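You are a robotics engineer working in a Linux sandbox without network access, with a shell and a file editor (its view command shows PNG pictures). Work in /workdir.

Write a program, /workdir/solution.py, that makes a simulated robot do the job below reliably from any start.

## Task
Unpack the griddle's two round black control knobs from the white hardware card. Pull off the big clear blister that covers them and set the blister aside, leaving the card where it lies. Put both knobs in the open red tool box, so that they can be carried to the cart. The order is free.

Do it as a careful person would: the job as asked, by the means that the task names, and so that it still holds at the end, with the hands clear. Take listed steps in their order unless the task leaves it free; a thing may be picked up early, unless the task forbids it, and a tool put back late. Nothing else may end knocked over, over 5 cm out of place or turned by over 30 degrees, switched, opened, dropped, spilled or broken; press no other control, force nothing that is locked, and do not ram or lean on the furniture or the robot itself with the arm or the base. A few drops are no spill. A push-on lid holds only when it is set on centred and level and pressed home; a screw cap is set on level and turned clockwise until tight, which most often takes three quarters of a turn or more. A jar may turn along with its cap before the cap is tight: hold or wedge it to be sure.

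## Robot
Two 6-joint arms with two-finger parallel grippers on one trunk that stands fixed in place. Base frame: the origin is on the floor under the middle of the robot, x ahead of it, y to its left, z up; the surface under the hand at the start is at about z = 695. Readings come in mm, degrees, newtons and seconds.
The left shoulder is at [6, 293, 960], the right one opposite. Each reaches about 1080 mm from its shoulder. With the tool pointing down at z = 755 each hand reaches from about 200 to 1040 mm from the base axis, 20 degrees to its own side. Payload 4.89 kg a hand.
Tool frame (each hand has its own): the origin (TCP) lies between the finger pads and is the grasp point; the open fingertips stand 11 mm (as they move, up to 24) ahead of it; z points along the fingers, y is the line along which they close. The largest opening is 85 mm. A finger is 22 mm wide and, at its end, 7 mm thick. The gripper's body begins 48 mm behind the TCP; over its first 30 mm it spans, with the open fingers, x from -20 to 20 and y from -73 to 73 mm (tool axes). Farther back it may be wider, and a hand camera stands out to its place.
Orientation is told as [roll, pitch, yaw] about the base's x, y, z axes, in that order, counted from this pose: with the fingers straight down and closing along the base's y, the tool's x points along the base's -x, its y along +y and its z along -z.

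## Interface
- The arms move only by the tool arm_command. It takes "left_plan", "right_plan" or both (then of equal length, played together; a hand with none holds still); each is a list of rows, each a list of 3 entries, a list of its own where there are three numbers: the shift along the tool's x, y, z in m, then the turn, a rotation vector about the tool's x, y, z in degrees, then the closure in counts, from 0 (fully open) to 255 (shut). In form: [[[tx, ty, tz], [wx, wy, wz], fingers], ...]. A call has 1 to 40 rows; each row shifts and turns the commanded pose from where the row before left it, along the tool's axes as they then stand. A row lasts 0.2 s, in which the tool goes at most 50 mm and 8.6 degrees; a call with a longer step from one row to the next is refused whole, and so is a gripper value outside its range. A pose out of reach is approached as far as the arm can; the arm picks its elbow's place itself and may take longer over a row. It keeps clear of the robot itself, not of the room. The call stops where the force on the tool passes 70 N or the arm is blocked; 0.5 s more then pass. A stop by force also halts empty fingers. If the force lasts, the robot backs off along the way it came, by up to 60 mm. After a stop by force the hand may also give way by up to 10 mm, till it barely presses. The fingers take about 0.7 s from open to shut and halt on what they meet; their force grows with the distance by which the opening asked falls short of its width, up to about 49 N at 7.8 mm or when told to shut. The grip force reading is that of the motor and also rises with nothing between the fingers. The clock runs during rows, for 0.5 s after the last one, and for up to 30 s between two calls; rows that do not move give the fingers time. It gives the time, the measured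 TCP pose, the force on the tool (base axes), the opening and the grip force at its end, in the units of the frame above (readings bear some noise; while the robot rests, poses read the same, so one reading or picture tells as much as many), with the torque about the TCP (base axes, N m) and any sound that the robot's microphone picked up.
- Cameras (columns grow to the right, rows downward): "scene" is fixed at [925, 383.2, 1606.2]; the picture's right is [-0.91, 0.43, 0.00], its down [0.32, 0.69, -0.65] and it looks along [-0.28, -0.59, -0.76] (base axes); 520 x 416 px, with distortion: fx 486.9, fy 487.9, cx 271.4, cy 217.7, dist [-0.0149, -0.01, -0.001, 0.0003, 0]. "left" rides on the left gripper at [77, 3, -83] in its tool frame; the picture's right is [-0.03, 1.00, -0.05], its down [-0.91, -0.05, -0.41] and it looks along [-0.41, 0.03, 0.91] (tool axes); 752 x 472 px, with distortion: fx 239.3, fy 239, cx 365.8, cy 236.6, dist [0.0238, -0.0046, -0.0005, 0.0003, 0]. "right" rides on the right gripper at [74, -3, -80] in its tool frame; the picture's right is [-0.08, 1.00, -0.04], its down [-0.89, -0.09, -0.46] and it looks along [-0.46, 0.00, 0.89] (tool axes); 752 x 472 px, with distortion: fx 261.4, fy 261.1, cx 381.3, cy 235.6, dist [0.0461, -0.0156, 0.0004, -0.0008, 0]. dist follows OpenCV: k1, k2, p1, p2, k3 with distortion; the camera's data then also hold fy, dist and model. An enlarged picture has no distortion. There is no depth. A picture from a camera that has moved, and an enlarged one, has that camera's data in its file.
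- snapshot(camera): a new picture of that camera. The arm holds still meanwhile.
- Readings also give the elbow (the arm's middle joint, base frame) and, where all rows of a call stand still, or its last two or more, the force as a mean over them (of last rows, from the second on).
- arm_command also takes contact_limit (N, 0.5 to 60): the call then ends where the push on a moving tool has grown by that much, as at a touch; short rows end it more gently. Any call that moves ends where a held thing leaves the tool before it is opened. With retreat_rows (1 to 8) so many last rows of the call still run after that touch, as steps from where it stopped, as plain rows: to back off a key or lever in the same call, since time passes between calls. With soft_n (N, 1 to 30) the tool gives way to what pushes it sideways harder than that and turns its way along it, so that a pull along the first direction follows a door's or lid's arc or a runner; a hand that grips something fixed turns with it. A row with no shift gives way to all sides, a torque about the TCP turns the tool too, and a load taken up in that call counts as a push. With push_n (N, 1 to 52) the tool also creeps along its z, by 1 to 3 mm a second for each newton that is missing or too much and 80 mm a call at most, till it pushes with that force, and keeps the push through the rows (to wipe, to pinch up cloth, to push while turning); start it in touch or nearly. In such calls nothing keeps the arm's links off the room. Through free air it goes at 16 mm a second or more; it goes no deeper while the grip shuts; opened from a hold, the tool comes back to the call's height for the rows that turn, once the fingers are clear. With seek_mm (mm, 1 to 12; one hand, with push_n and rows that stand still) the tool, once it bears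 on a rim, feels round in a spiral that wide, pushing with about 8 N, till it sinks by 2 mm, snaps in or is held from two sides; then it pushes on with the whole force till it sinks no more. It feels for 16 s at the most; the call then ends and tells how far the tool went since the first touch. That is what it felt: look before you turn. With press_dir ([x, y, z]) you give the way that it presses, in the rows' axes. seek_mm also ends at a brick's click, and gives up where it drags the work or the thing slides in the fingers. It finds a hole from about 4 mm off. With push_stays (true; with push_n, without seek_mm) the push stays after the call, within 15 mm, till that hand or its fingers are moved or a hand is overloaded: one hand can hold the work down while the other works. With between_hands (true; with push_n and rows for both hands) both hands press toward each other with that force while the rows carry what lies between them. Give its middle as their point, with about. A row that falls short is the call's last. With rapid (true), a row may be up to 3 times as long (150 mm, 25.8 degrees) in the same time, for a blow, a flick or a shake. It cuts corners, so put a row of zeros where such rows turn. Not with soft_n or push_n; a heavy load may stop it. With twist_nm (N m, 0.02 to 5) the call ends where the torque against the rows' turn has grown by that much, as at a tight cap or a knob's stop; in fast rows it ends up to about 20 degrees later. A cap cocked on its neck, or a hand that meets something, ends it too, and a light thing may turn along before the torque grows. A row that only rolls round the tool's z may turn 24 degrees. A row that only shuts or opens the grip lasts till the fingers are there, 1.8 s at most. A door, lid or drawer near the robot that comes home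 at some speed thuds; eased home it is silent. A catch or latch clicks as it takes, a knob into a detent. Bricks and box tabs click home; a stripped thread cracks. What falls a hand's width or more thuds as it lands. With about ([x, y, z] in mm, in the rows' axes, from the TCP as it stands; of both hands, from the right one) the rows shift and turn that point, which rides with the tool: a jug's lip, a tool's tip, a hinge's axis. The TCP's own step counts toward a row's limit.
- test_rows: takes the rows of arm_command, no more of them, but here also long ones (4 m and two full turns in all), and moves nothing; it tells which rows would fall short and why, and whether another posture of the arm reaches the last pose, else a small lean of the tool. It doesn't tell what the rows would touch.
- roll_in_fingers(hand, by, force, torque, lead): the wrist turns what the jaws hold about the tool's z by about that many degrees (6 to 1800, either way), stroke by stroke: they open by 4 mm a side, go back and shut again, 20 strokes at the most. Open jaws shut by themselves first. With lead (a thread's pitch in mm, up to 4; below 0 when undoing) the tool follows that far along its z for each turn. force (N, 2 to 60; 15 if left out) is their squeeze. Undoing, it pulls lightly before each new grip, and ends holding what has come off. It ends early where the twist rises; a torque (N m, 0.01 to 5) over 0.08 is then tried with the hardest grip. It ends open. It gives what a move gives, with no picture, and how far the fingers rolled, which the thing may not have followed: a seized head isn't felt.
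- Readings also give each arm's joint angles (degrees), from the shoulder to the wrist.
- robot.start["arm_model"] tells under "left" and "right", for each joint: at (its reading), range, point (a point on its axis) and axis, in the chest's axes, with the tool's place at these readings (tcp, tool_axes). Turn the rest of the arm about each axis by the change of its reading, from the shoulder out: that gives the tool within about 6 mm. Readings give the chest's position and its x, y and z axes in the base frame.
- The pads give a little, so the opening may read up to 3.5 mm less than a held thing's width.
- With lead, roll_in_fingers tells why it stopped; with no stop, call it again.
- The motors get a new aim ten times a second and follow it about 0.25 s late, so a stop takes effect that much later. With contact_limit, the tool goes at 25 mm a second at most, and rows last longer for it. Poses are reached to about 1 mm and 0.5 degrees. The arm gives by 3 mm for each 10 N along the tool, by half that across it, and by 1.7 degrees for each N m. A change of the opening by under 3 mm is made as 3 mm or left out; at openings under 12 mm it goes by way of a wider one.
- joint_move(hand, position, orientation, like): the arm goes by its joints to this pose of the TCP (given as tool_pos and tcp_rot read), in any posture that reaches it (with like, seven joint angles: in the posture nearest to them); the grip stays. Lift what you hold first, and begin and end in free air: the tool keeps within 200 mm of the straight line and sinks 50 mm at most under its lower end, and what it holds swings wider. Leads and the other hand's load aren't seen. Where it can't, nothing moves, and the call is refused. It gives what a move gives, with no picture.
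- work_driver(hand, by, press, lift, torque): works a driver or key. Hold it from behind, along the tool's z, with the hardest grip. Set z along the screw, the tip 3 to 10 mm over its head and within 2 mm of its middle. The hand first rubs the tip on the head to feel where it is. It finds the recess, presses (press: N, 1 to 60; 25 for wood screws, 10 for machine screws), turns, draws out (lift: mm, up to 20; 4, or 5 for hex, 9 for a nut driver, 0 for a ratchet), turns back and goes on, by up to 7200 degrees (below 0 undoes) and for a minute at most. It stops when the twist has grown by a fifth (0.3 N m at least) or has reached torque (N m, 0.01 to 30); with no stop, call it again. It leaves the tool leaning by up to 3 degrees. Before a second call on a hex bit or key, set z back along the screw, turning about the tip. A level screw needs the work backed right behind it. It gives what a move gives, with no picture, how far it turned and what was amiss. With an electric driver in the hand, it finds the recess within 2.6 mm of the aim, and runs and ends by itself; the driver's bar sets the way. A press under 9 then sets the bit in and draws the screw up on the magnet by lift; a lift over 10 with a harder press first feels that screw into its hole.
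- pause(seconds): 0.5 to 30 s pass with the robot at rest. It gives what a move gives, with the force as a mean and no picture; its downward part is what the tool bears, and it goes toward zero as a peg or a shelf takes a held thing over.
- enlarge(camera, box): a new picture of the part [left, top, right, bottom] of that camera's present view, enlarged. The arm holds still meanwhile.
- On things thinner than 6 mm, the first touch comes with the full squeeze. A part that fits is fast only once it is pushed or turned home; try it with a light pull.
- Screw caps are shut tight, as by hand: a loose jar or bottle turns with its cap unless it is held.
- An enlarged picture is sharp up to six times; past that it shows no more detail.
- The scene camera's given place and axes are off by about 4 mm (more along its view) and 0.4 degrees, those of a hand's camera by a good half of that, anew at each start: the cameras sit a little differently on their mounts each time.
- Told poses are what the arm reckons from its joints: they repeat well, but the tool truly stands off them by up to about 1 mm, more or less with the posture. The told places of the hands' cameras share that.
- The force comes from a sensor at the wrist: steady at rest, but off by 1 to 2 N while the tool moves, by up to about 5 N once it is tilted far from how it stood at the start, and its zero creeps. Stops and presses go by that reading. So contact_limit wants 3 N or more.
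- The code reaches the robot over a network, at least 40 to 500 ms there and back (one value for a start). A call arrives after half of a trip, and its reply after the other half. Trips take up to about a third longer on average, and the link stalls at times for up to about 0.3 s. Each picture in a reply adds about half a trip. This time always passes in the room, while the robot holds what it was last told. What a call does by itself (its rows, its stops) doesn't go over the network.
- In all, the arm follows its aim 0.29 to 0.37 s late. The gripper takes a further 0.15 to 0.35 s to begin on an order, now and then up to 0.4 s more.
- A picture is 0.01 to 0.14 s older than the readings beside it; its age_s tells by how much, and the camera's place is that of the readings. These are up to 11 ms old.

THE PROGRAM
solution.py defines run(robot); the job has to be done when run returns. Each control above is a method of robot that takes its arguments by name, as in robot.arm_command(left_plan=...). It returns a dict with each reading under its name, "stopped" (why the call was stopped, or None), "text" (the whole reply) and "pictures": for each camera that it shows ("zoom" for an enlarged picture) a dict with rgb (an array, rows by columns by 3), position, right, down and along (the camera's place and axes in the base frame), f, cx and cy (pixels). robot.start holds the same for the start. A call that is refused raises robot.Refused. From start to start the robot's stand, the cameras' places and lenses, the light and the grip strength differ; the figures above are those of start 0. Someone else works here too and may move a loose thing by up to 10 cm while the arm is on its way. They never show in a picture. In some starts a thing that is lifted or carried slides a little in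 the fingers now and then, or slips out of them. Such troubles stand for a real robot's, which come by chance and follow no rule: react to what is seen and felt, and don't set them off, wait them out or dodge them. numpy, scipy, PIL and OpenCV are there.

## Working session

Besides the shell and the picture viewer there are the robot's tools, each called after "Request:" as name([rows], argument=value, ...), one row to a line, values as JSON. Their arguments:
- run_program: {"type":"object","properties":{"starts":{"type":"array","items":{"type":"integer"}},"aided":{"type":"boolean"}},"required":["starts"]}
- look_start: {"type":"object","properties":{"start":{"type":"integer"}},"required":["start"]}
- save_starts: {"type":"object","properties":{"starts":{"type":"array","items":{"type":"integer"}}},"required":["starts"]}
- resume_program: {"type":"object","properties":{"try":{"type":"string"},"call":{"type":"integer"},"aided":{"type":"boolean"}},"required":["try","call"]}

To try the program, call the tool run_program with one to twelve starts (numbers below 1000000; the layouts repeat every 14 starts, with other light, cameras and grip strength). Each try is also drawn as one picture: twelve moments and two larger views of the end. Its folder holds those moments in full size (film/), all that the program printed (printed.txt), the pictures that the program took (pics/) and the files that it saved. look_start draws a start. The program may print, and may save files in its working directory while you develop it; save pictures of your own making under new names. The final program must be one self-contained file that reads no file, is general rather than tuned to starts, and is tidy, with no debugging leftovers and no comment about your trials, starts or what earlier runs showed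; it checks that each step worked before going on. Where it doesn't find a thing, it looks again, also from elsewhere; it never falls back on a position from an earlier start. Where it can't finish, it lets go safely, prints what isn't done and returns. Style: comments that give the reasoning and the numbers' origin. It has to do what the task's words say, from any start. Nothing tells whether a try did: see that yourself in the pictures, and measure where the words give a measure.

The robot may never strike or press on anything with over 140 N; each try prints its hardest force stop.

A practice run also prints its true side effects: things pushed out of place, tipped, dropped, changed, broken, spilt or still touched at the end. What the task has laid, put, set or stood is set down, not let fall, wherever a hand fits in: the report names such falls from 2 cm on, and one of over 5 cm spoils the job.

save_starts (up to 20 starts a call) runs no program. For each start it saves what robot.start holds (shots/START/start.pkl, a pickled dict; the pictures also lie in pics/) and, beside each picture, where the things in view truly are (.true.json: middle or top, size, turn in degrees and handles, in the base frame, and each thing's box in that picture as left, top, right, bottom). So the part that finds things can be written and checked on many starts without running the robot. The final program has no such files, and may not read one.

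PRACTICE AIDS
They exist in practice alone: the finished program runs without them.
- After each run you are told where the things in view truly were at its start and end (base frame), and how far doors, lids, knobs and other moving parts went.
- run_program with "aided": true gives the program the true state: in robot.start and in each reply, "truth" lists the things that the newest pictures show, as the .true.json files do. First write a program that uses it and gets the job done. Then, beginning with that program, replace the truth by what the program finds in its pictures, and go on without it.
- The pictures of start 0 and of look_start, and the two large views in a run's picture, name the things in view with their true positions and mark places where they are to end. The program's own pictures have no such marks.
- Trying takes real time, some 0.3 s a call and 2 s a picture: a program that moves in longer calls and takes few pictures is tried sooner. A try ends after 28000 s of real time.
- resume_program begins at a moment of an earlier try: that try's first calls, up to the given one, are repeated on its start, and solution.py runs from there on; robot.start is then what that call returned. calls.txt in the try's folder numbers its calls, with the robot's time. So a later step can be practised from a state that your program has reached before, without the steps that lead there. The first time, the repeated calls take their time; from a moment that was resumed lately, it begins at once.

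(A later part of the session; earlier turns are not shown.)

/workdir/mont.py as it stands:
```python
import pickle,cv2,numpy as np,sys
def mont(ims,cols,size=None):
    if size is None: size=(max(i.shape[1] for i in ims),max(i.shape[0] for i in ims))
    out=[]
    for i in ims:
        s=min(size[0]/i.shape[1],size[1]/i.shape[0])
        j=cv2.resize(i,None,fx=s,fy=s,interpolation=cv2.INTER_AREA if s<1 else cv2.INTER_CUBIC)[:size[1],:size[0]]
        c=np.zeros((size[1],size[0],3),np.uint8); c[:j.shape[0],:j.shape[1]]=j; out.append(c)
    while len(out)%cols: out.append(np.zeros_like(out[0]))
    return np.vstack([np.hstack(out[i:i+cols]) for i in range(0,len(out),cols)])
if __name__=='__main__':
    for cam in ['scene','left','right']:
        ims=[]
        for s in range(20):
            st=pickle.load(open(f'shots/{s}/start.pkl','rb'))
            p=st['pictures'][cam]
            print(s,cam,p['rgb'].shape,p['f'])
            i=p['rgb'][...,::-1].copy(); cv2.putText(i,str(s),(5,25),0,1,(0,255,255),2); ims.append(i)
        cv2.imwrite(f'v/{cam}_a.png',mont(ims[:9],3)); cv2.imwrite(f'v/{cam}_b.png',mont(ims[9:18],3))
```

```bash
cd /workdir && cat src/f_job.py
```

```text
# --------------------------------------------------------------------------
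# The job
# --------------------------------------------------------------------------

class Job:
    """What is known of the bench, and the steps that change it."""

    def __init__(self, robot):
        self.link = Link(robot)
        self.arms = [Arm(self.link, name) for name in ('left', 'right')]
        self.mounts = {camera: np.zeros(6) for camera in ('left', 'right', 'scene')}
        self.first_views = [View(camera, picture, self.mounts[camera], self.arms)
                            for camera, picture in robot.start['pictures'].items()]
        self.card = self.box = None
        self.worker = self.arms[0]
        self.load = None  # the pose at which the worker took up what it holds
        self.bench_views = []  # from above, with the blister still in its place
        self.pull = self.aside = None
        self.blister_loose = False
        self.load_width = 0.0
        self.set_down_count = self.seen_in_box = 0
        self.taken = []  # in the box's frame: where a knob lies, or the hand met something
        self.last_entry = None
        self.lost_at = []  # where the hand was when it lost a knob
        self.failed_yaws = []

    # ---- Moving and looking

    def other(self, arm):
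        return self.arms[arm is self.arms[0]]

    def travel(self, arm, goal, height=None, speed=BRISK):
        """Go to a pose; a long way leads over the bottles and mills on the bench."""
        if height is None:
            height = OVERHEAD if norm((goal[0] - arm.place)[:2]) > 200 else HOVER
        other = self.other(arm)
        route, margin = plan_route(arm, arm.aim, goal, self.card.z + height, self.box,
                                   other.spheres(*other.aim, other.width))
        if margin < -6:  # the spheres are a little fatter than the hand
            raise Trouble(f'the {arm.name} arm has no free way')
        for pose in route:
            arm.move(*pose, speed)

    def park(self, arm):
        pose = parked(arm, self.card.z)
        if norm(arm.place - pose[0]) > 30:
            self.travel(arm, pose, OVERHEAD)

    def work_with(self, arm):
        self.park(self.other(arm))
        self.worker, self.last_entry = arm, None

    def look(self, camera):
        picture = self.link.call('snapshot', camera=camera)['pictures'][camera]
        return View(camera, picture, self.mounts[camera], self.arms)

    def look_down_on(self, target, height, yaw=None):
        """A view from the worker's hand, as near above a place as the arm and the box allow."""
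        arm = self.worker
        yaw = float(arm.bearing(target)) if yaw is None else yaw
        frame = tool_frame(yaw)
        # The camera sits some 75 mm behind the fingers, and sees a little farther ahead than back.
        places = [arm.within_reach(np.r_[target[:2], self.card.z + height + more] + 30 * heading(yaw), frame)
                  for more in range(0, 240, 30)]
        self.travel(arm, (max(places, key=lambda p: min(self.box.clearance(*hand_spheres(p, frame)), 25)), frame))
        return self.look(arm.name)

    def check_card(self, view, tolerance):
        """Take the card's place from this view; a move beyond the tolerance upsets the step."""
        found = find_again([view], self.card) or find_again([view, self.look('scene')], self.card)
        dbg('card', found, DEBUG['again'], found and distance_moved(self.card, found))
        if not found:
            raise Trouble('the card is not to be seen')
        before, self.card = self.card, found
        if distance_moved(before, found) > tolerance:
            raise Trouble('the card has moved')

    def box_has_moved(self, views, tolerance):
        """Take the box's new place if it has been moved, and tell whether it has."""
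        found = find_again(views, self.box)
        dbg('box', found, DEBUG['again'], found and distance_moved(self.box, found))
        if not found:
            raise Trouble('the tool box is not to be seen')
        moved = distance_moved(self.box, found) > tolerance
        if moved:
            self.box = found
        return moved

    def feel_for_support(self, z):
        """Lower the load until it bears on something, which is expected with the tool at height z."""
        if not (self.worker.feel_down_to(z + 15, GUARDED) or self.worker.feel_down_to(z - 20, GENTLE)):
            raise Trouble('nothing was felt under the load')

    def let_go(self, highest_z, opening):
        """Open the jaws, unless the load was stopped too high to be standing; tell which."""
        arm = self.worker
        if not arm.holds_something():
            raise Trouble('the load slipped out of the fingers')
        dbg('SETDOWN', arm.place[2] - highest_z)
        if arm.place[2] < highest_z:
            arm.set_opening(opening)
            self.load = None
        return not self.load

    # ---- Getting to know the bench

    def find_card_and_box(self):
        views = list(self.first_views)
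        start_z = [arm.place[2] for arm in self.arms]
        lookouts = [(arm, z, arm.side * swing) for swing in (-20, 35, 5) for arm, z in zip(self.arms, start_z)]
        while True:
            # The hands start some 370 mm over the bench; the search allows for a quarter more or less.
            card = locate_card(views, min(start_z) - 370)
            if card:
                self.card, _ = fit_outline(views, card, paleness, (12, 5, 3), [20, 20, 20, 5, 20], calibrate=True)
                self.box = search_box(views, self.card.z)
            if self.box:
                return
            if not lookouts:
                raise Trouble('the tool box was not found' if card else 'the hardware card was not found')
            arm, z, swing = lookouts.pop(0)
            arm.try_move(np.r_[(arm.base + 620 * heading(swing))[:2], z + 50], tool_frame(swing, -10))
            views.append(self.look(arm.name))

    def calibrate_on_card(self, views, z_doubt):
        """Views from several sides and heights tell the card's place apart from the error of the camera's mount."""
        self.card, support = fit_outline(views, self.card, paleness, (10, 4, 2), [20, 20, z_doubt, 5, 10], calibrate=True)
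        dbg('STUDY', self.card, support, self.mounts[self.worker.name])
        self.box.z = self.card.z - 1
        if support < 0.8:
            raise Trouble('the views of the card disagree')

    def study_card_and_box(self):
        """Measure both closely; the open jaws clear the blister by as little as 3 mm a side."""
        views = []
        for swing, height in ((0, 270), (-100, 215), (100, 165)):
            views.append(self.look_down_on(self.card.at(), height, self.worker.bearing(self.card.at()) + swing))
            # Only from the first view on must the card stay where it is.
            self.check_card(views[-1], 20 if swing else np.inf)
        self.calibrate_on_card(views + [self.look('scene')], z_doubt=10)
        # The picture's long side lies along the box.
        box_views = [self.look_down_on(self.box.at(-40), 380, self.box.yaw), self.look('scene')]
        if self.box_has_moved(box_views, 30):
            raise Trouble('the tool box has moved')
        self.box, support = fit_outline(views + box_views, self.box, blackness, (30, 15, 6), [15, 15, 1, 4, 15, 25, 10])
        dbg('STUDY', self.box, support)
        return views

    # ---- The blister

    def prepare_pull(self):
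        """Choose the hands' parts, and a place for the blister while the view is still free."""
        pull = plan_pull([self.arms, self.arms[::-1]], self.card, self.box)
        self.work_with(pull.puller)
        views = self.study_card_and_box()
        pull = plan_pull([(pull.puller, pull.holder)], self.card, self.box)
        dbg('PULL', pull.puller.name, pull.grip_turn, pull.grip_pitch, pull.hold_turn)
        # From above the widest bare patch, the things round it hide none of it.
        places = level_grid(self.card, 250, 10).reshape(-1, 3)
        _, from_not_bare = map_room(views, self.card, self.box)
        patch = places[np.argmax(from_not_bare(places) - norm(places - self.card.at()) / 5)]
        views.append(self.look_down_on(patch, OVERHEAD + 20))
        self.aside = plan_aside(pull, self.card, self.box, map_room(views, self.card, self.box))
        self.pull, self.bench_views = pull, views
        dbg('ASIDE', self.card.to_own(self.aside[0]), yaw_and_lean(self.aside[1])[0] - self.card.yaw, DEBUG['aside'])

    def hold_card_down(self):
        """The card is far lighter than the blister is tight, so it would come up with it."""
        pull, holder = self.pull, self.pull.holder
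        holder.opening = pull.hold_opening(self.card)
        self.travel(holder, pull.hold(self.card, 50), OVERHEAD)
        self.check_card(self.look(pull.puller.name), 6)
        place, frame = pull.hold(self.card, 0)
        holder.move(place + 25 * UP, frame, CARRY)
        if not holder.feel_down_to(place[2] - 15, GENTLE):
            raise Trouble('the holding hand did not feel the card')
        too_high = holder.place[2] + 1 - place[2]  # the arm has given by 1 mm at the touch
        dbg('TOUCH', too_high)
        # Arm and fingers give about 0.6 mm a newton at this lean: 7 mm press with some 12 N.
        holder.move(holder.aim[0] - 7 * UP, speed=GUARDED)
        if not pull.hold_turn and abs(too_high) < 9:  # any higher, a finger stands on the low blister
            self.card.z += too_high  # touch tells the height better than the cameras
            self.calibrate_on_card(self.bench_views, z_doubt=0.2)

    def grip_blister(self, place, squeeze):
        """Bring the open jaws over the blister and shut them by so much under its width."""
        arm = self.worker
        # The blister's shoulders are round: a light touch on one only guides the jaws.
        arm.try_move(place, speed=1.5 * GENTLE, contact_limit=8)
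        if norm(arm.place - place) > 15:
            raise Trouble('the jaws did not get over the blister')
        arm.set_opening(BLISTER_WIDTH * self.card.length - squeeze)
        self.blister_loose = True  # the squeeze alone may pop it off
        if not arm.holds_something():
            raise Trouble('the blister is not between the jaws')
        if arm.squeeze < 14:  # the pads lie higher up, where it is narrower
            arm.set_opening(arm.opening - 3)
        self.load = arm.aim

    def pull_blister_off(self, squeeze):
        self.prepare_pull()
        pull, arm = self.pull, self.worker
        self.travel(arm, pull.grip(self.card, HOVER))
        self.hold_card_down()
        arm.move(*pull.grip(self.card, 115))
        self.check_card(self.look(arm.name), 6)
        arm.move(*pull.grip(self.card, 70), CARRY)
        self.grip_blister(pull.grip(self.card, BLISTER_GRIP)[0], squeeze)
        arm.move(arm.aim[0] + 18 * UP, speed=GENTLE)
        # The blister weighs next to nothing, so a lasting pull means that it still sticks.
        if arm.force[2] < -5 or not arm.holds_something():
            raise Trouble('the blister did not come off')
        arm.rise_to(self.card.z + BLISTER_GRIP + BLISTER_LIFT, CARRY / 2)
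        # The robot may take the card under both pads for a held thing, and stop as they leave it.
        pull.holder.try_move(*pull.hold(self.card, 10), GUARDED)
        pull.holder.move(*pull.hold(self.card, 50), CARRY)
        self.park(pull.holder)

    def find_blister(self):
        """Where the blister lies, if it isn't in its own place over the knobs."""
        arm, pairs = self.pull.puller, []
        self.work_with(arm)
        for before in self.bench_views[::-1]:
            self.travel(arm, before.hand_poses[arm.name])
            pairs.append((before, self.look(arm.name)))
        blister = search_blister(pairs, self.card)
        dbg('BLISTER', blister, DEBUG['blister'], TRUTH.get('knob blister'))
        return blister

    def take_up_blister(self, blister):
        """Take it from where it has fallen, with the hand tilted like it as far as there is room."""
        arm, other = self.worker, self.other(self.worker)
        place = blister.foot + (BLISTER_GRIP - 4) * turn(blister.tilt) @ UP  # deeper, for its height is less sure
        for share, turned in product((1, 0.5, 0), (0, 180)):
            tilt = turn(share * blister.tilt)
            frame = tilt @ tool_frame(blister.yaw + turned, self.pull.grip_pitch)
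            above = place + 50 * tilt @ UP, frame
            if margin_along(arm, [above, (place, frame)], self.box, other.spheres(*other.aim)) > 5:
                break
        else:
            raise Trouble('the hand cannot get at the blister')
        self.travel(arm, above)
        self.grip_blister(place, LIGHT_SQUEEZE)
        arm.move(*above, CARRY / 2)

    def carry_blister_aside(self):
        arm, (place, frame) = self.worker, self.aside
        # Turning over the card's middle sweeps over nothing that stands on the bench.
        arm.move(self.card.at(0, 0, BLISTER_GRIP + BLISTER_LIFT), frame, CARRY)
        arm.move(np.r_[place[:2], arm.aim[0][2]], speed=CARRY)
        self.feel_for_support(self.card.z + BLISTER_GRIP)
        if not self.let_go(self.card.z + BLISTER_GRIP + 25, WIDE_OPEN):  # it may have slid or tipped by 25 mm
            raise Trouble('something lies where the blister was to go')
        arm.rise_to(self.card.z + BLISTER_GRIP + 90, CARRY / 2)

    def remove_blister(self):
        for attempt in range(2 * TRIES):
            try:
                blister = self.find_blister() if self.blister_loose else None
                if not blister:
                    self.pull_blister_off(LIGHT_SQUEEZE + attempt / 2)
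                elif self.card.distance(blister.foot + self.card.blister_outline(blister.yaw)).min() < 10:
                    self.take_up_blister(blister)
                else:
                    return  # it slipped out over the bench, and lies well aside
                self.carry_blister_aside()
                return
            except Trouble as trouble:
                print(f'Trying again: {trouble}.')
                self.back_off()
        raise Trouble('the blister could not be set aside, and the knobs are not in the tool box')

    # ---- The knobs

    @property
    def diameter(self):
        return KNOB_DIAMETER * self.card.length

    def loose_knobs(self, view, middle):
        feet = search_knobs(view, np.r_[middle[:2], self.card.z], self.diameter)
        dbg('knobs', np.round(feet, 1).tolist(), DEBUG['knob'])
        return [foot for foot in feet if not self.box.contains(foot, -10)]

    @property
    def packed(self):
        return max(self.set_down_count, self.seen_in_box)

    def find_loose_knobs(self):
        """The knobs outside the box, the one to take first: on the card, where one was lost, or round about."""
        home = self.card.spot(BLISTER_MIDDLE)
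        elsewhere = self.lost_at[::-1]
        if self.packed < 2:
            elsewhere += [home + 180 * heading(self.card.yaw + turned) for turned in (180, 270, 90, 0)]
        for middle, height in [(home, 200)] + [(place, OVERHEAD + 40) for place in elsewhere]:
            view = self.look_down_on(middle, height)
            self.card = find_again([view], self.card) or self.card
            feet = self.loose_knobs(view, middle)
            for foot in feet:
                # Something round on top of a jar would seem to lie elsewhere in a second view.
                if self.card.distance(foot) < 0 or any(norm(again - foot) < 14 for again in self.loose_knobs(
                        self.look_down_on(foot, OVERHEAD, self.worker.bearing(foot) + 90), foot)):
                    return [foot] + feet
        return []

    def look_into_box(self, view):
        """Note the knobs in the box, for one that was lost may have fallen in."""
        self.box_has_moved([view, self.look('scene')], 10)
        feet = search_knobs(view, self.box.at(0, 0, BOX_FLOOR), self.diameter, self.box)
        dbg('in box', np.round(feet, 1).tolist(), DEBUG['knob'])
        feet = feet[:self.set_down_count + len(self.lost_at)]
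        self.taken += map(self.box.to_own, feet)
        self.seen_in_box = max(self.seen_in_box, len(feet))

    def choose_set_down(self, arms, pitches):
        taken = [self.box.to_base(place) for place in self.taken]
        plans = [plan_set_down(arm, self.box, self.diameter, self.card.at(), taken, pitches, not self.packed)
                 for arm in arms]
        if not any(plans):
            raise Trouble('no free place in the tool box can be reached')
        # Changing arms has to be worth 4 mm of room.
        plan = max(filter(None, plans), key=lambda plan: plan.merit + 4 * (plan.arm is self.worker))
        dbg('DOWN', plan.arm.name, plan.pitch, self.box.to_own(plan.floor[0]), [p and round(p.merit) for p in plans])
        return plan

    def pick_knob(self, feet, pitch):
        arm = self.worker
        foot = feet[0]
        for _ in range(TRIES):
            others = [other for other in feet if norm(other - foot) > self.diameter / 2]
            pick = plan_pick(arm, foot, pitch, others, self.card, self.box, self.failed_yaws)
            dbg('PICK', foot, DEBUG['pick'])
            if not pick:
                raise Trouble('the hand cannot get at a knob')
            place, frame = pick
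            arm.opening = self.diameter + KNOB_PLAY
            self.travel(arm, (place + 80 * UP, frame))
            view = self.look(arm.name)
            feet = self.loose_knobs(view, foot)
            # From so near, a knob that lies tilted has no round outline, but its place is still black.
            if all(norm(other - foot) > self.diameter / 2 for other in feet):
                if (view.shade(level_grid(Placed(*foot, 0), 15, 3, 18)) > 0.5).mean() > 0.6:
                    feet.append(foot)
            if not feet:
                raise Trouble('a knob is no longer where it was seen')
            before, foot = foot, min(feet, key=lambda other: norm(other - place))
            if norm(foot - before) < 6:
                place = place + (foot - before) / 2
                break
        self.failed_yaws.append(yaw_and_lean(frame)[0])
        arm.move(place + 45 * UP, speed=CARRY)
        if arm.feel_down_to(place[2], GUARDED):
            if arm.place[2] > place[2] + 25:
                raise Trouble('the jaws did not get over a knob')
            arm.move(arm.place + 2 * UP)  # shutting must not drag the card along
        arm.set_opening(0)
        self.load, self.load_width = arm.aim, arm.width
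        if arm.width < 0.55 * self.diameter:
            raise Trouble('the jaws missed a knob')
        arm.rise_to(place[2] + 60, CARRY / 2)
        if not arm.holds_something():
            raise Trouble('a knob stayed behind')
        self.failed_yaws = []

    def lower_into_box(self, plan):
        """Set the knob down and come out again the same way; tell whether the floor was reached."""
        arm, (place, frame) = plan.arm, plan.floor
        last_stretch = place + 0.15 * (plan.entry[0] - place)
        stopped = arm.try_move(last_stretch, frame, GUARDED, contact_limit=7)
        if not stopped:
            self.feel_for_support(place[2])
        # The knob narrows upward: where the jaws have closed further, it hangs lower by up to its height.
        slid = arm.width < self.load_width - 2
        self.taken.append(self.box.to_own(place - KNOB_GRIP * UP))
        reached = self.let_go(place[2] + (42 if slid else 18), self.diameter + 10)
        self.set_down_count += reached
        if not stopped:
            arm.move(last_stretch, frame, CARRY / 2)
        arm.move(*plan.entry, CARRY)
        return reached

    def pack_knob(self, feet):
        plan = self.choose_set_down(self.arms, (0, 10, -10, 20, -20, 30, 40))
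        arm = plan.arm
        self.work_with(arm)
        # Taken at the pitch that it is set down with, the knob lands level. But beyond
        # 15 degrees the wrist would come down among the things that stand round the card.
        self.pick_knob(feet, np.clip(plan.pitch, -15, 15))
        for _ in range(TRIES):
            self.last_entry = plan.entry
            # 20 mm more on the way take even a knob that has slid in the fingers over the rim.
            self.travel(arm, plan.entry, plan.entry[0][2] + 20 - self.card.z, CARRY)
            if not self.box_has_moved([self.look(arm.name), self.look('scene')], 10) and self.lower_into_box(plan):
                return
            plan = self.choose_set_down([arm], plan.pitch + np.array([0, 12, -12]))
        raise Trouble('the hand did not get down to the floor of the box')

    def pack_knobs(self):
        for _ in range(2 * TRIES):
            try:
                if self.lost_at:
                    if self.last_entry:
                        self.travel(self.worker, self.last_entry)
                        self.look_into_box(self.look(self.worker.name))
                    self.look_into_box(self.look_down_on(self.box.at(), OVERHEAD + 40, self.box.yaw))
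                feet = self.find_loose_knobs()
                if not feet:
                    break
                self.pack_knob(feet)
            except Trouble as trouble:
                print(f'Trying again: {trouble}.')
                self.back_off()
            if self.set_down_count == 2:
                return
        else:
            raise Trouble('a knob could not be got into the tool box')
        if self.packed < 2:
            raise Trouble(f'only {self.packed} of the 2 knobs could be found and put into the tool box')

    # ---- The whole

    def back_off(self):
        """Put back what is still held, open the hands and lift them off the work."""
        arm = self.worker
        if self.load and arm.holds_something():
            place, frame = self.load
            if norm((arm.place - place)[:2]) > 10:
                self.travel(arm, (place + 60 * UP, frame), arm.place[2] - self.card.z, CARRY)
            arm.feel_down_to(place[2], 1.5 * GENTLE)
        elif self.load:
            self.lost_at.append(arm.place)
        self.load = None
        arm.set_opening(max(arm.opening, arm.width + 14))
        for low in (arm, self.other(arm)):
            if self.card and low.place[2] < self.card.z + 100:
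                low.try_move(low.within_reach(low.place + 60 * UP, low.frame), speed=CARRY / 2)
        arm.opening = WIDE_OPEN

    def do(self):
        self.find_card_and_box()
        self.remove_blister()
        self.lost_at = []
        self.pack_knobs()
        self.park(self.worker)


def run(robot):
    job = Job(robot)
    try:
        job.do()
        print('Done.')
    except Trouble as trouble:
        print(f'Not done: {trouble}.')
        job.back_off()
```

```bash
cd /workdir && cat src/b_arm.py
```

```text
# --------------------------------------------------------------------------
# Geometry
# --------------------------------------------------------------------------

UP = np.array([0.0, 0.0, 1.0])
FINGERS_DOWN = np.diag([-1.0, 1.0, -1.0])  # the tool's axes at roll = pitch = yaw = 0


class Trouble(Exception):
    """A step did not work; the text says which."""


def norm(v):
    return np.linalg.norm(v, axis=-1)


def wrap(angle):
    return (angle + 180.0) % 360.0 - 180.0


def heading(yaw):
    """The level unit vector at this yaw."""
    a = np.radians(yaw)
    return np.stack([np.cos(a), np.sin(a), np.zeros_like(a)], -1)


def yaw_of(v):
    return np.degrees(np.arctan2(v[..., 1], v[..., 0]))


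def turn(rotvec):
    return Rotation.from_rotvec(np.asarray(rotvec, float), degrees=True).as_matrix()


def tool_frame(yaw, pitch=0.0):
    """Tool axes with a level closing line.

    The camera sits opposite to the heading; a positive pitch lays the wrist
    over toward the heading, a negative one toward the camera.
    """
    return turn(yaw * UP) @ FINGERS_DOWN @ turn([0.0, pitch, 0.0])


def yaw_and_lean(frame):
    """Split tool axes into a yaw and a level rotation vector that follows it."""
    axis = np.cross(-UP, frame[:, 2])
    lean = axis * np.degrees(np.arctan2(norm(axis), -frame[2, 2])) / max(norm(axis), 1e-9)
    return float(yaw_of(-(turn(-lean) @ frame)[:, 0])), lean


@dataclass
class Placed:
    """A level frame on the bench: u runs along its yaw, v to the left of that."""
    x: float
    y: float
    z: float
    yaw: float

    def at(self, u=0.0, v=0.0, height=0.0):
        return self.to_base(np.stack(np.broadcast_arrays(u, v, height), -1))

    def axes(self):
        return np.array([heading(self.yaw), heading(self.yaw + 90), UP])

    def to_base(self, points):
        return np.asarray(points, float) @ self.axes() + [self.x, self.y, self.z]

    def to_own(self, points):
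        return (np.asarray(points, float) - [self.x, self.y, self.z]) @ self.axes().T


@dataclass
class Card(Placed):
    """The card's top face; u points away from the knob blister."""
    length: float

    def spot(self, share, height=0.0):
        """The point at (u, v), given in card lengths."""
        return self.at(share[0] * self.length, share[1] * self.length, height)

    def corners(self):
        return np.array([self.spot((a * 0.5, b * CARD_WIDTH / 2)) for a, b in CORNER_SIGNS])

    def outline(self, _eye):
        """The corners' numbers for each edge that stands out against the bench."""
        return [(i, (i + 1) % 4) for i in range(4)]

    def hides(self, points, _eye):
        return np.zeros(len(points), bool)

    def distance(self, points):
        """How far the points lie outside the card's edges; negative on the card."""
        return (np.abs(self.to_own(points)[..., :2]) - np.array([1, CARD_WIDTH]) * self.length / 2).max(-1)

    def blister_outline(self, yaw):
        """Points round the blister's foot, from its middle, when its length lies along this yaw."""
        x, y, _ = heading(np.arange(0, 360, 10.0)).T
        radius = self.length / 2 / (x ** 4 + y ** 4) ** 0.25  # a rounded oblong
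        return np.c_[x * BLISTER_LENGTH * radius, y * BLISTER_WIDTH * radius] @ heading(np.array([yaw, yaw + 90]))


@dataclass
class Blister:
    """The blister lying loose: the middle of its foot, the yaw of its length, and a rotation vector after that."""
    foot: np.ndarray
    yaw: float
    tilt: np.ndarray


@dataclass
class Box(Placed):
    """The tool box's foot; u points from the latches to the hinge."""
    width: float
    length: float
    height: float

    def corners(self):
        """Four at the foot, then four at the rim."""
        return self.to_base([(a * self.width / 2, b * self.length / 2, height)
                             for height in (0, self.height) for a, b in CORNER_SIGNS])

    def outline(self, eye):
        """The corners' numbers for each edge of the silhouette seen from there."""
        u, v, _ = self.to_own(eye)
        facing = [v < -self.length / 2, u > self.width / 2, v > self.length / 2, u < -self.width / 2]
        level = [(i, (i + 1) % 4) if facing[i] else (i + 4, (i + 1) % 4 + 4) for i in range(4)]
        return level + [(i, i + 4) for i in range(4) if facing[i] != facing[i - 1]]

    def hides(self, points, eye):
        """Whether the lid stands between the eye and these points of the outline."""
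        own, eye = self.to_own(points), self.to_own(eye)
        share = (self.width / 2 + LID_BEHIND - own[:, :1]) / np.maximum(eye[0] - own[:, :1], 1e-6)
        _, v, height = (own + share * (eye - own)).T
        return (share[:, 0] < 1) & (np.abs(v) < self.length / 2 + 15) & (height < self.height + self.width + 15)

    def contains(self, points, inset):
        """Whether the points lie over the floor, at least so far from the walls."""
        return (np.abs(self.to_own(points)[..., :2]) < np.array([self.width, self.length]) / 2 - inset).all(-1)

    def clearance(self, centres, radii):
        """The least gap between these spheres and the walls, latches and lid."""
        a, b, h = self.width / 2, self.length / 2, self.height
        slabs = [((-a, -b, 0), (-a, b, h)), ((-a, -b, 0), (a, -b, h)), ((-a, b, 0), (a, b, h)),
                 # The two open latches, 48 mm wide, stand 52 mm out of the front wall.
                 *[((-a - 52, v - 24, 0.6 * h), (-a, v + 24, h)) for v in (-0.56 * b, 0.56 * b)],
                 # The lid is as high as the box is wide, and leans back from the hinge.
                 ((a, -b, 0), (a + 100, b, h + 2 * a))]
        own = self.to_own(centres)
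        return np.min([(norm(own - np.clip(own, low, high)) - radii).min(-1) for low, high in slabs], 0)


# --------------------------------------------------------------------------
# The arms
# --------------------------------------------------------------------------

def tip_ahead(opening):
    """How far the fingertips stand ahead of the TCP: 11 mm open, 24 shut, on an arc."""
    return float(np.interp(opening, [30, 50, 70, 78, 85], [24, 22.5, 19, 15, 11]))


def hand_spheres(place, frame, opening=WIDE_OPEN):
    """Centres and radii of spheres that cover a hand's outline, for one pose or for many."""
    finger, tip = opening / 2 + 5, tip_ahead(opening)
    jaw = [(finger, tip - 9, 13), (finger + 2, tip - 27, 15),  # pad
           (finger + 14, tip - 54, 20), (55, -75, 20)]  # knuckles
    spheres = np.array(
        [(0, side * y, z, r) for y, z, r in jaw for side in (-1, 1)]
        + [(0, 0, z, 40) for z in (-110, -135, -160, -190, -220, -250)]  # palm and wrist
        + [(-37, 0, -90, 24), (-37, 0, -110, 24), (81, 0, -98, 24)], float)  # housing and camera
    return np.asarray(place)[..., None, :] + spheres[:, :3] @ np.swapaxes(frame, -1, -2), spheres[:, 3]


def gap_between(first, second):
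    """The least gap between two sets of spheres; the first may be given for many poses."""
    (centres_a, radii_a), (centres_b, radii_b) = first, second
    gaps = norm(centres_a[..., None, :] - centres_b) - radii_a[:, None] - radii_b
    return gaps.min((-1, -2), initial=np.inf)


class Link:
    """The way to the robot; keeps the newest readings."""

    def __init__(self, robot):
        self.robot = robot
        self.readings = dict(robot.start)

    def call(self, control, **arguments):
        try:
            reply = getattr(self.robot, control)(**arguments)
        except self.robot.Refused as refusal:
            raise Trouble(f'{control} was refused ({refusal})') from refusal
        self.readings.update(reply)
        return reply


class Arm:
    """One arm: what it can reach, and moves given in the base frame."""

    def __init__(self, link, name):
        self.link, self.name = link, name
        self.side = 1.0 if name == 'left' else -1.0
        start = link.readings
        model = start['arm_model'][name]
        points, axes = np.array(model['point']), np.array(model['axis'])

        def span(i, j):
            return norm(np.cross(points[j] - points[i], axes[1]))

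        self.base = np.array(start['chest position']) + points[0] @ np.array(start['chest axes'])
        self.upper_arm, self.forearm = span(1, 3), span(3, 4)
        self.wrist_offset = abs((points[6] - points[0]) @ axes[1])
        self.wrist_link = abs((points[6] - points[5]) @ axes[5])
        self.hand_length = abs((model['tcp'] - points[5]) @ axes[6])
        self.aim = self.place, self.frame
        self.opening = WIDE_OPEN

    def reading(self, what):
        return np.array(self.link.readings[f'{self.name}_{what}'], float)

    @property
    def place(self):
        return self.reading('tool_pos')

    @property
    def frame(self):
        return Rotation.from_euler('xyz', self.reading('tcp_rot'), degrees=True).as_matrix() @ FINGERS_DOWN

    @property
    def width(self):
        return float(self.reading('grip_width'))

    @property
    def force(self):
        return self.reading('wrist_force')

    def bearing(self, wrist):
        """The yaw of the arm's upright plane; with the tool at this yaw, the last joint is in mid-range."""
        distance = np.maximum(norm((wrist - self.base)[..., :2]), self.wrist_offset)
        return yaw_of(wrist - self.base) + self.side * np.degrees(np.arcsin(self.wrist_offset / distance))

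    def posture(self, place, frame):
        """Solve the elbow-up posture for one pose or many.

        Returns the length by which the arm could still stretch (far below 0
        where a joint's range forbids the pose) and the corners of the arm's
        middle line. Shoulder, elbow and first wrist joint have parallel axes,
        so they make a triangle in an upright plane.
        """
        along = frame[..., 2]
        wrist = place - self.hand_length * along
        across = heading(self.bearing(wrist) + 90)
        swivel = np.cross(along, across)
        swivel = swivel / norm(swivel)[..., None]
        inward = -self.side * self.wrist_offset * across
        knee = wrist - self.wrist_link * swivel
        shoulder = self.base + inward
        stretch = norm(knee - shoulder)
        line = (knee - shoulder) / stretch[..., None]
        foot = np.minimum((stretch ** 2 + self.upper_arm ** 2 - self.forearm ** 2) / (2 * stretch), self.upper_arm)
        rise = np.sqrt(self.upper_arm ** 2 - foot ** 2)
        elbow = shoulder + foot[..., None] * line + rise[..., None] * np.cross(line, across)
        roll = np.degrees(np.arctan2((swivel * frame[..., 1]).sum(-1), -(swivel * frame[..., 0]).sum(-1)))
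        # The last joint ends at 175 degrees; nearer than 230 mm the hand meets the shoulder.
        allowed = (np.abs(roll) < 160) & (norm((wrist - self.base)[..., :2]) > 230)
        spare = np.where(allowed, self.upper_arm + self.forearm - stretch, -1000.0)
        return spare, [shoulder, elbow, elbow - inward, knee - inward, knee, wrist]

    def reaches(self, place, frame):
        return self.posture(place, frame)[0] > SPARE_STRETCH

    def within_reach(self, place, frame):
        """This place, or the nearest one toward the arm's base that the tool reaches."""
        places = place - np.arange(0, 600, 10)[:, None] * heading(yaw_of(place - self.base))
        return places[(self.posture(places, frame)[0] > 2 * SPARE_STRETCH).argmax()]

    def spheres(self, place, frame, opening=WIDE_OPEN):
        """Spheres that cover the arm and its hand. The robot keeps two links' middles 120 mm apart."""
        corners = self.posture(place, frame)[1]
        links = [a + t * (b - a) for a, b, count in zip(corners, corners[1:], (8, 2, 7, 3, 2))
                 for t in np.arange(count) / count]
        hand, radii = hand_spheres(place, frame, opening)
        return np.concatenate([np.stack(links, -2), hand], -2), np.r_[[60.0] * len(links), radii]

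    def way(self, start, goal, speed):
        """Poses, one for each row, on the straight way from one pose to another."""
        ends = []
        for p, f in (start, goal):
            yaw, lean = yaw_and_lean(f)
            # Counting the yaw from the arm's bearing never crosses the wrist's stop.
            bearing = self.bearing(p - self.hand_length * f[:, 2])
            ends.append(np.r_[p, lean, bearing + wrap(yaw - bearing)])
        change = ends[1] - ends[0]
        # A row lasts 0.2 s and may turn by 8.6 degrees.
        count = int(np.ceil(max(norm(change[:3]) / (0.2 * speed), (norm(change[3:6]) + abs(change[6])) / 8, 1)))
        steps = np.ones(count) if speed <= GUARDED else np.r_[0.15, 0.5, np.ones(count), 0.5, 0.15]
        states = [ends[0] + share * change for share in np.cumsum(steps) / steps.sum()]
        return [(s[:3], turn(s[3:6]) @ tool_frame(s[6])) for s in states]

    def play(self, rows, **options):
        closure = int(np.clip(round(255 * (1 - self.opening / WIDE_OPEN)), 0, 255))
        plan = [[[float(x) / 1000 for x in shift], [float(x) for x in spin], closure] for shift, spin in rows]
        return self.link.call('arm_command', **{f'{self.name}_plan': plan}, **options)

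    def try_move(self, place, frame=None, speed=BRISK, **options):
        """Go straight to a pose. Returns why the robot stopped short, or None."""
        frame = self.aim[1] if frame is None else frame
        poses = [self.aim] + self.way(self.aim, (np.asarray(place, float), frame), speed)
        rows = [(f0.T @ (p1 - p0), Rotation.from_matrix(f0.T @ f1).as_rotvec(degrees=True))
                for (p0, f0), (p1, f1) in zip(poses, poses[1:])]
        stopped = None
        while rows and not stopped:
            stopped, rows = self.play(rows[:40], **options)['stopped'], rows[40:]
        self.aim = poses[-1]
        # Under the loads of this job the arm gives by less than 12 mm.
        if not stopped and norm(self.place - self.aim[0]) > 12:
            stopped = 'it fell short of its aim'
        if stopped:
            self.aim = self.place, self.frame
        return stopped

    def move(self, place, frame=None, speed=BRISK):
        stopped = self.try_move(place, frame, speed)
        if stopped:
            raise Trouble(f'the {self.name} arm stopped on its way ({stopped})')

    def rise_to(self, z, speed=BRISK):
        if self.aim[0][2] < z - 1:
            self.move(np.r_[self.aim[0][:2], z], speed=speed)

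    def feel_down_to(self, z, speed, force=4.0):
        """Lower the tool to this height. Returns why it stopped sooner, or None."""
        return self.try_move(np.r_[self.aim[0][:2], z], speed=speed, contact_limit=force)

    def set_opening(self, opening):
        self.opening = float(np.clip(opening, 0, WIDE_OPEN))
        return self.play([(np.zeros(3), np.zeros(3))])

    @property
    def squeeze(self):
        return float(self.reading('grip_force'))

    def holds_something(self):
        """Give the fingers a moment to settle. Empty, they then read under 2 N unless they meet."""
        self.set_opening(self.opening)
        return self.squeeze > 3 and self.width > 10
```

```bash
cd /workdir && cat src/c_vision.py; cat t15.py dv.py
```

```text
# --------------------------------------------------------------------------
# Pictures
# --------------------------------------------------------------------------

class View:
    """A picture with its camera. Pixels that show the robot itself read as NaN.

    mount is the camera's error on its bracket (a shift in mm and a rotation
    vector in degrees, in its own axes), shared by all views of that camera.
    """

    def __init__(self, camera, picture, mount, arms):
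        self.camera, self.mount = camera, mount
        self.hand_poses = {arm.name: arm.aim for arm in arms}
        self.told_eye = np.array(picture['position'], float)
        self.told_axes = np.array([picture[key] for key in ('right', 'down', 'along')], float).T
        self.matrix = np.array([[picture['f'], 0, picture['cx']],
                                [0, picture.get('fy', picture['f']), picture['cy']], [0, 0, 1]], float)
        self.distortion = np.array(picture.get('dist', np.zeros(5)), float)
        # In logarithms, light and colour cast only add constants.
        self.colours = np.log(np.asarray(picture['rgb'], np.float32) + GRAIN)
        self.usual_red = np.percentile(self.colours[..., 0], 75)  # that of the bench, near enough
        self.colours[self.robot_mask(arms)] = np.nan

    def pose(self, mount=None):
        mount = self.mount if mount is None else mount
        return self.told_eye + self.told_axes @ mount[:3], self.told_axes @ turn(mount[3:])

    @property
    def eye(self):
        return self.pose()[0]

    def robot_mask(self, arms):
        rows, columns = self.colours.shape[:2]
        pixels = np.stack(np.meshgrid(np.arange(1.5, columns, 4), np.arange(1.5, rows, 4)), -1)
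        rays = self.rays(pixels) @ self.told_axes.T
        hidden = np.zeros(rays.shape[:2], bool)
        for arm in arms:
            centres, radii = arm.spheres(arm.place, arm.frame, arm.width)
            if arm.name == self.camera:
                # The own jaws are too near for spheres: test the rays where they cross the jaws' two flat sides.
                eye, own = (self.told_eye - arm.place) @ arm.frame, rays @ arm.frame
                for x in (-12, 12):
                    hit = eye + own * ((x - eye[0]) / np.minimum(own[..., :1], -1e-6))
                    out, back = np.abs(hit[..., 1]) - arm.width / 2, tip_ahead(arm.width) - hit[..., 2]
                    pad = (back > -4) & (out > -5) & (out < 18)
                    knuckles = (back > 34) & (out > -5 - 0.8 * np.maximum(back - 40, 0)) & (out < 45)
                    palm = (hit[..., 2] < -47) & (out < 45)
                    hidden |= pad | knuckles | palm
                keep = norm(centres - self.told_eye) > 160
                centres, radii = centres[keep], radii[keep]
            offsets = centres - self.told_eye
            ahead = rays @ offsets.T
            hidden |= ((ahead > 0) & (norm(offsets) ** 2 - ahead ** 2 < (radii + 8) ** 2)).any(-1)
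        return cv2.resize(hidden.astype(np.uint8), (columns, rows), interpolation=cv2.INTER_NEAREST) > 0

    def rays(self, pixels):
        """Unit rays through these pixels, in the camera's own axes."""
        flat = cv2.undistortPoints(pixels.reshape(-1, 1, 2), self.matrix, self.distortion).reshape(pixels.shape)
        rays = np.concatenate([flat, np.ones_like(flat[..., :1])], -1)
        return rays / norm(rays)[..., None]

    def pixels(self, points):
        eye, axes = self.pose()
        own = (points - eye) @ axes
        depth = np.maximum(own[..., 2], 1e-3)
        x, y = own[..., 0] / depth, own[..., 1] / depth
        k1, k2, p1, p2, k3 = self.distortion
        r2 = np.minimum(x * x + y * y, 4.0)  # the lens formula folds back far outside the picture
        radial = 1 + r2 * (k1 + r2 * (k2 + r2 * k3))
        bent = np.stack([x * radial + 2 * p1 * x * y + p2 * (r2 + 2 * x * x),
                         y * radial + p1 * (r2 + 2 * y * y) + 2 * p2 * x * y], -1)
        return np.where((r2 < 4)[..., None], bent * self.matrix.diagonal()[:2] + self.matrix[:2, 2], -9.0)

    def read(self, points):
        """The log colours at a two-dimensional array of points in the base frame."""
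        return cv2.remap(self.colours, self.pixels(points).astype(np.float32), None, cv2.INTER_LINEAR,
                         borderValue=(np.nan,) * 3)

    def shade(self, points):
        """How much darker than the bench the points are. Beyond 0.8, half as bright, there is mostly grain."""
        return np.minimum(self.usual_red - self.read(points)[..., 0], 0.8)


def paleness(colours):
    """High on white, grey and black; low on wood, which lacks blue."""
    return colours[..., 2] - colours[..., 0]


def blackness(colours):
    """High on the box and the knobs; low on wood, paper and the red lid alike."""
    return -colours[..., 0]


def wood_colour(colours):
    """The usual colour in the brighter half of a patch that is mostly bench and floor."""
    seen = colours[np.isfinite(colours[..., 0])]
    return np.median(seen[seen[:, 0] >= np.median(seen[:, 0])], 0) if len(seen) else np.full(3, np.nan)


def level_grid(frame, half_size, step, height=0.0):
    """A square of points round a frame's origin; columns run along u, rows along v."""
    ticks = np.arange(-half_size, half_size + step / 2, step)
    return frame.at(ticks[None, :], ticks[:, None], height)


def known_mean(layers, otherwise):
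    """The mean over the first axis, leaving out NaN."""
    count = np.isfinite(layers).sum(0)
    return np.where(count > 0, np.nansum(layers, 0) / np.maximum(count, 1), otherwise).astype(np.float32)


def trace_outline(view, thing, feature, reach):
    """Look for a thing's edges within reach (mm) of where it is thought to be.

    Returns the rays to the edge points found, the corner numbers of their
    edges, and the number of points that were in view.
    """
    corners, eye = thing.corners(), view.eye
    rays, edges, in_view = [np.zeros((0, 3))], [], 0
    for i, j in thing.outline(eye):
        line = (corners[j] - corners[i]) / norm(corners[j] - corners[i])
        # Corners are rounded, so the points begin 12 mm from them.
        points = np.linspace(corners[i] + 12 * line, corners[j] - 12 * line, 20)
        outward = np.cross(corners[i] - eye, line)
        outward *= np.sign(outward @ (corners[i] - corners.mean(0))) / norm(outward)
        pixel = norm(points.mean(0) - eye) / view.matrix[0, 0]
        offsets = np.arange(-reach - 3 * pixel, reach + 3 * pixel, pixel / 4)
        across = points[:, None] + offsets[:, None] * outward
        profiles = np.mean([feature(view.read(across + shift * line)) for shift in (-3, -1, 1, 3)], 0)
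        # The slope under a blur of one pixel, scaled to read as the height of a sharp step.
        drop = -10 * ndimage.gaussian_filter1d(profiles, 4, axis=1, order=1, mode='nearest')
        visible = np.isfinite(drop[:, len(offsets) // 2]) & ~thing.hides(points, eye)
        drop = np.nan_to_num(drop)
        # Of equally clear steps, the one nearer to the expected place wins.
        peaks = (drop == ndimage.maximum_filter1d(drop, 9, axis=1)) & (drop > 0.06)
        merit = np.where(peaks, np.minimum(drop, 0.5) * (1 - 0.5 * np.abs(offsets) / offsets[-1]), 0)
        found = visible & peaks.any(1)
        in_view += visible.sum()
        if found.any():
            rays.append(view.rays(view.pixels(across[found, merit.argmax(1)[found]])))
            edges += [(i, j)] * found.sum()
    return np.concatenate(rays), np.array(edges, int).reshape(-1, 2), in_view


def fit_outline(views, thing, feature, reaches, doubt, calibrate=False):
    """Move and size a card or box until its edges lie on those in the pictures.

    doubt tells for each of the thing's numbers how far it may be off. With
    calibrate, the cameras' mounts are fitted along with it. Returns the thing
    and the share of its visible outline that lies on an edge.
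    """
    kind, first = type(thing), np.array(astuple(thing), float)
    mounts = {view.camera: view.mount for view in views} if calibrate else {}
    # The mounts' stated errors: 4 mm and 0.4 degrees, a good half of that on a hand.
    spread = np.concatenate([doubt] + [np.repeat([4.0, 0.4], 3) * (1 if name == 'scene' else 0.55) for name in mounts])
    expected = np.r_[first, np.zeros(6 * len(mounts))]
    numbers = np.concatenate([first, *mounts.values()])

    def misses(x, traces):
        """By how many pixels each ray passes its edge."""
        corners = kind(*x[:len(first)]).corners()
        fitted = dict(zip(mounts, x[len(first):].reshape(-1, 6)))
        result = []
        for view, (rays, edges, _) in zip(views, traces):
            eye, axes = view.pose(fitted.get(view.camera))
            normals = np.cross(corners[edges[:, 0]] - eye, corners[edges[:, 1]] - eye)
            result.append((rays @ axes.T * normals).sum(-1) / norm(normals) * view.matrix[0, 0])
        return np.concatenate(result)

    def cost(x, traces, tolerance):
        # Points on one edge share their errors, so each counts as two pixels
        # uncertain; misses far beyond the tolerance are other things' edges.
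        miss = misses(x, traces) / tolerance
        return np.r_[tolerance / 2 * np.sign(miss) * np.sqrt(np.log1p(miss ** 2)), (x - expected) / spread]

    support = 0.0
    for reach in reaches:
        traces = [trace_outline(view, thing, feature, reach) for view in views]
        numbers = least_squares(cost, numbers, x_scale=spread, max_nfev=25, args=(traces, max(reach / 8, 0.6))).x
        thing = kind(*map(float, numbers[:len(first)]))
        # Less than half an outline (40 points) in view cannot give full support.
        support = (np.abs(misses(numbers, traces)) < 2).sum() / max(sum(trace[2] for trace in traces), 40)
    for mount, fitted in zip(mounts.values(), numbers[len(first):].reshape(-1, 6)):
        mount[:] = fitted
    return thing, float(support)


# --------------------------------------------------------------------------
# Finding the card and the box
# --------------------------------------------------------------------------

def card_pattern(length, step):
    """The card in paleness and blackness: a pale oblong on wood, with two dark discs."""
    u = np.arange(-round(0.6 * length / step), round(0.6 * length / step) + 1)[None, :] * step / length
    v = np.arange(-round(0.5 * length / step), round(0.5 * length / step) + 1)[:, None] * step / length
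    face = (np.abs(u) < 0.5) & (np.abs(v) < CARD_WIDTH / 2)
    knobs = np.hypot(u - BLISTER_MIDDLE[0], np.abs(v - BLISTER_MIDDLE[1]) - BLISTER_LENGTH / 4) < KNOB_DIAMETER / 2
    return [cv2.GaussianBlur(layer.astype(np.float32), (0, 0), 1) for layer in (face, knobs)]


def search_card(view, bench_z, lengths):
    """The card anywhere in one view, taken to lie at this height; None if it isn't there."""
    step, guesses = 8.0, []
    patterns = [card_pattern(length, step) for length in lengths]
    for yaw in range(0, 360, 10):
        grid = level_grid(Placed(600, 0, bench_z, yaw), 1000, step)  # all that the arms reach
        colours = view.read(grid)
        layers = [np.nan_to_num(layer, nan=np.nanmedian(layer)) for layer in (paleness(colours), blackness(colours))]
        for length, pattern in zip(lengths, patterns):
            face, knobs = (np.maximum(cv2.matchTemplate(layer, part, cv2.TM_CCOEFF_NORMED), 0)
                           for layer, part in zip(layers, pattern))
            _, score, _, (column, row) = cv2.minMaxLoc(face * knobs)
            middle = grid[row + pattern[0].shape[0] // 2, column + pattern[0].shape[1] // 2]
            guesses.append((score, Card(*middle, yaw, length)))
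    for score, guess in sorted(guesses, key=lambda g: -g[0])[:6]:
        card, support = fit_outline([view], guess, paleness, (20, 8, 4), [30, 30, 0.01, 15, 40])
        if score > 0.12 and support > 0.65 and abs(card.length / guess.length - 1) < 0.15:
            return card
    return None


def locate_card(views, bench_z):
    """The card from views whose distance to the bench is only guessed; None if none shows it.

    Each view that finds it gives a sight line to its middle. The two that pass
    nearest to each other fix its height; a lone one goes by the card's usual size.
    """
    lengths = USUAL_CARD_LENGTH * 1.13 ** np.arange(-2, 3)
    found = [(view, card) for view in views if (card := search_card(view, bench_z, lengths))]
    sizes = np.arange(0.75, 1.25, 0.002) * USUAL_CARD_LENGTH
    lines = [view.eye + (card.at() - view.eye) * (sizes / card.length)[:, None] for view, card in found]
    best = None
    for i, j in combinations(range(len(found)), 2):
        gaps = norm(lines[i][:, None] - lines[j])
        a, b = np.unravel_index(gaps.argmin(), gaps.shape)
        if gaps[a, b] < (best[0] if best else 25) and abs(wrap(found[i][1].yaw - found[j][1].yaw)) < 8:
            best = gaps[a, b], Card(*(lines[i][a] + lines[j][b]) / 2, found[i][1].yaw, (sizes[a] + sizes[b]) / 2)
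    if best:
        return best[1]
    return Card(*lines[0][len(sizes) // 2], found[0][1].yaw, USUAL_CARD_LENGTH) if found else None


def search_box(views, bench_z):
    """The tool box: a black block with a red lid standing behind it. None if it isn't seen."""
    step, (width, length, height) = 15.0, USUAL_BOX
    whole = level_grid(Placed(600, 0, bench_z, 0), 700, step)
    woods = [wood_colour(view.read(whole)) for view in views]

    def lid_like(colours):
        return colours[..., 0] - colours[..., 1] > 0.4

    def body_like(colours):
        # Half as bright as wood, or grey where it mirrors a lamp. Behind the lid, it can't be told.
        return np.where(lid_like(colours), 0.5, (blackness(colours) > 0.7) | (paleness(colours) > 0.15))

    def shown(grid, heights, test):
        layers = [view.read(grid + h * UP) - wood for h in heights for view, wood in zip(views, woods)]
        return known_mean([np.where(np.isnan(layer[..., 0]), np.nan, test(layer)) for layer in layers], 0.3) ** 2

    def mean_over(layer, u_size, v_size):
        return cv2.blur(layer, (int(u_size / step) | 1, int(v_size / step) | 1))

    guesses = []
    for yaw in range(0, 360, 10):
        grid = level_grid(Placed(700, 0, bench_z, yaw), 1100, step)
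        body = shown(grid, (0.1 * height, 0.9 * height), body_like)
        lid = shown(grid + (width / 2 + LID_BEHIND) * heading(yaw), height + np.array([0.3, 0.7]) * width, lid_like)
        block = mean_over(body, width, length) - 0.8 * mean_over(body, width + 120, length + 120)
        _, top, _, (column, row) = cv2.minMaxLoc(np.maximum(block, 0) * mean_over(lid, 45, length))
        guesses.append((top, Box(*grid[row, column], yaw, *USUAL_BOX)))
    fits = [fit_outline(views, guess, blackness, (50, 30, 15, 6), [40, 40, 1, 15, 25, 35, 12])
            for _, guess in sorted(guesses, key=lambda g: -g[0])[:4]]
    box, support = max(fits, key=lambda fit: fit[1])
    DEBUG['box']=support
    plausible = np.all(np.abs(np.array(astuple(box)[4:]) / USUAL_BOX - 1) < 0.3)
    return box if plausible and support > 0.6 else None


def find_again(views, thing):
    """Where a card or box of known size lies now; None if the views don't show it."""
    if isinstance(thing, Card):
        feature, guesses = paleness, [search_card(view, thing.z, [thing.length]) for view in views]
    else:
        feature, guesses = blackness, [search_box(views, thing.z)]
    doubt = [30, 30, 0.01, 15] + [0.01] * (len(astuple(thing)) - 4)
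    fits = [fit_outline(views, replace(thing, x=guess.x, y=guess.y, yaw=guess.yaw), feature, (15, 6, 3), doubt)
            for guess in [thing] + guesses if guess]
    # The old place stands unless another fits clearly better.
    found, support = max(fits, key=lambda fit: fit[1] + 0.1 * (fit is fits[0]))
    DEBUG['again'] = [round(fit[1], 2) for fit in fits]
    return found if support > 0.5 else None


def distance_moved(before, after):
    return norm(after.corners() - before.corners()).max()


from dv import *
from t9 import rbox
import re,pickle,os,dv
RUNS=[f'014_start{s}' for s in range(20,28)]+['011_start0','012_start1','012_start2','010_start3','010_start4','011_start5','013_start8','013_start9','013_start10','009_start12','013_start13']
def load(run):
    s=int(run.split('start')[1]);V,M,arms=start_views(s);R=run_views(run,M,arms);L=open(f'runs/{run}/log.txt').read().split('\n');pics=[];checks=[];study=None;z=None
    for l in L:
        m=re.search(r"snapshot {'camera': '(\w+)'} pic (\d+)",l)
        if m: pics.append(int(m[2]))
        if l.startswith('STUDY Card') and not study:
            card=eval(l[6:l.index(')')+1]);hv=[R[i] for i in pics if R[i].camera!='scene'][-3:]
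            card,DEBUG['cs']=fit_outline(hv+[R[pics[-1]]],card,paleness,(30,14,5,2),[20,20,10,5,10],calibrate=True)
        if l.startswith('box '):
            if study: checks.append([R[i] for i in pics[-2:]])
            else: study=hv+[R[i] for i in pics[-2:]]
    T=truth(s)
    return s,V,study,checks[:3],card,rbox(T)
if __name__=='__main__':
    for run in RUNS[int(sys.argv[1])::2]:
        s,V,study,checks,card,T=load(run);r=np.random.default_rng(0);ok=0;S=[]
        for k in range(6):
            g=Box(*(T.at()+r.normal(0,18,3))[:2],card.z-1,T.yaw+r.normal(0,3),*USUAL_BOX)
            b,sup=fit_outline(study,g,blackness,(40,25,12,6),[30,30,1,8,25,35,12]);e=distance_moved(b,T);ok+=e<14;S.append((sup,e,k,b))
        b=max(S)[3];sb=search_box(study[-2:],card.z);o=[]
        for c in checks:
            f=find_again(c,b);a=DEBUG['again'][0];g=replace(b,x=b.x+r.normal(0,50),y=b.y+r.normal(0,50));f2=find_again(c,g);o.append((a,f and round(distance_moved(f,b)),DEBUG['again'][0],f2 and round(distance_moved(f2,b))))
        print(s,round(DEBUG['cs'],2),V[2].mount[3:].round(1),f'{ok} {max(S)[0]:.2f} {max(S)[1]:.0f}',sb and round(distance_moved(sb,T)),o,flush=True)
import time,sys,warnings
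exec(''.join(open(f'src/{n}.py').read() for n in('a_head','b_arm','c_vision','d_more','e_plan') if __import__('os').path.exists(f'src/{n}.py')))
from vt import start,truth,run_pics
from mont import mont
class _R: pass
def mkarms(st):
    r=_R();r.start=st;l=Link(r);return [Arm(l,'left'),Arm(l,'right')]
def start_views(s):
    st=start(s);arms=mkarms(st);M={c:np.zeros(6) for c in('scene','left','right')}
    return [View(c,st['pictures'][c],M[c],arms) for c in ('left','right','scene')],M,arms
def run_views(run,M,arms):
    out=[]
    for p in run_pics(run):
        arms[0].link.readings.update(p['readings']); v=View(p['cam'],p['pic'],M[p['cam']],arms); v.truth=p['truth']; v.rgb=p['pic']['rgb']; v.readings=p['readings']; out.append(v)
    return out
def tcard(T): c=T['hardware card'][0]; return Card(*c['centre'][:2],c['foot_top_z'][0]+1,c['yaw'],c['size'][0])
def tbox(T): c=T['tool box'][0]; return Box(*c['centre'][:2],c['foot_top_z'][0],c['yaw']+90,c['size'][1],c['size'][0],c['size'][2])
def err(a,b):
    if a is None: return None
    d=np.array(astuple(a))-astuple(b);d[3]=wrap(d[3]);d[:3]=b.axes()@d[:3];return np.round(d,1).tolist()
def img(c): return np.clip(np.nan_to_num(np.exp(c)-12,nan=0)+np.isnan(c)*np.array([0,0,160]),0,255).astype(np.uint8)[...,::-1].copy()
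```

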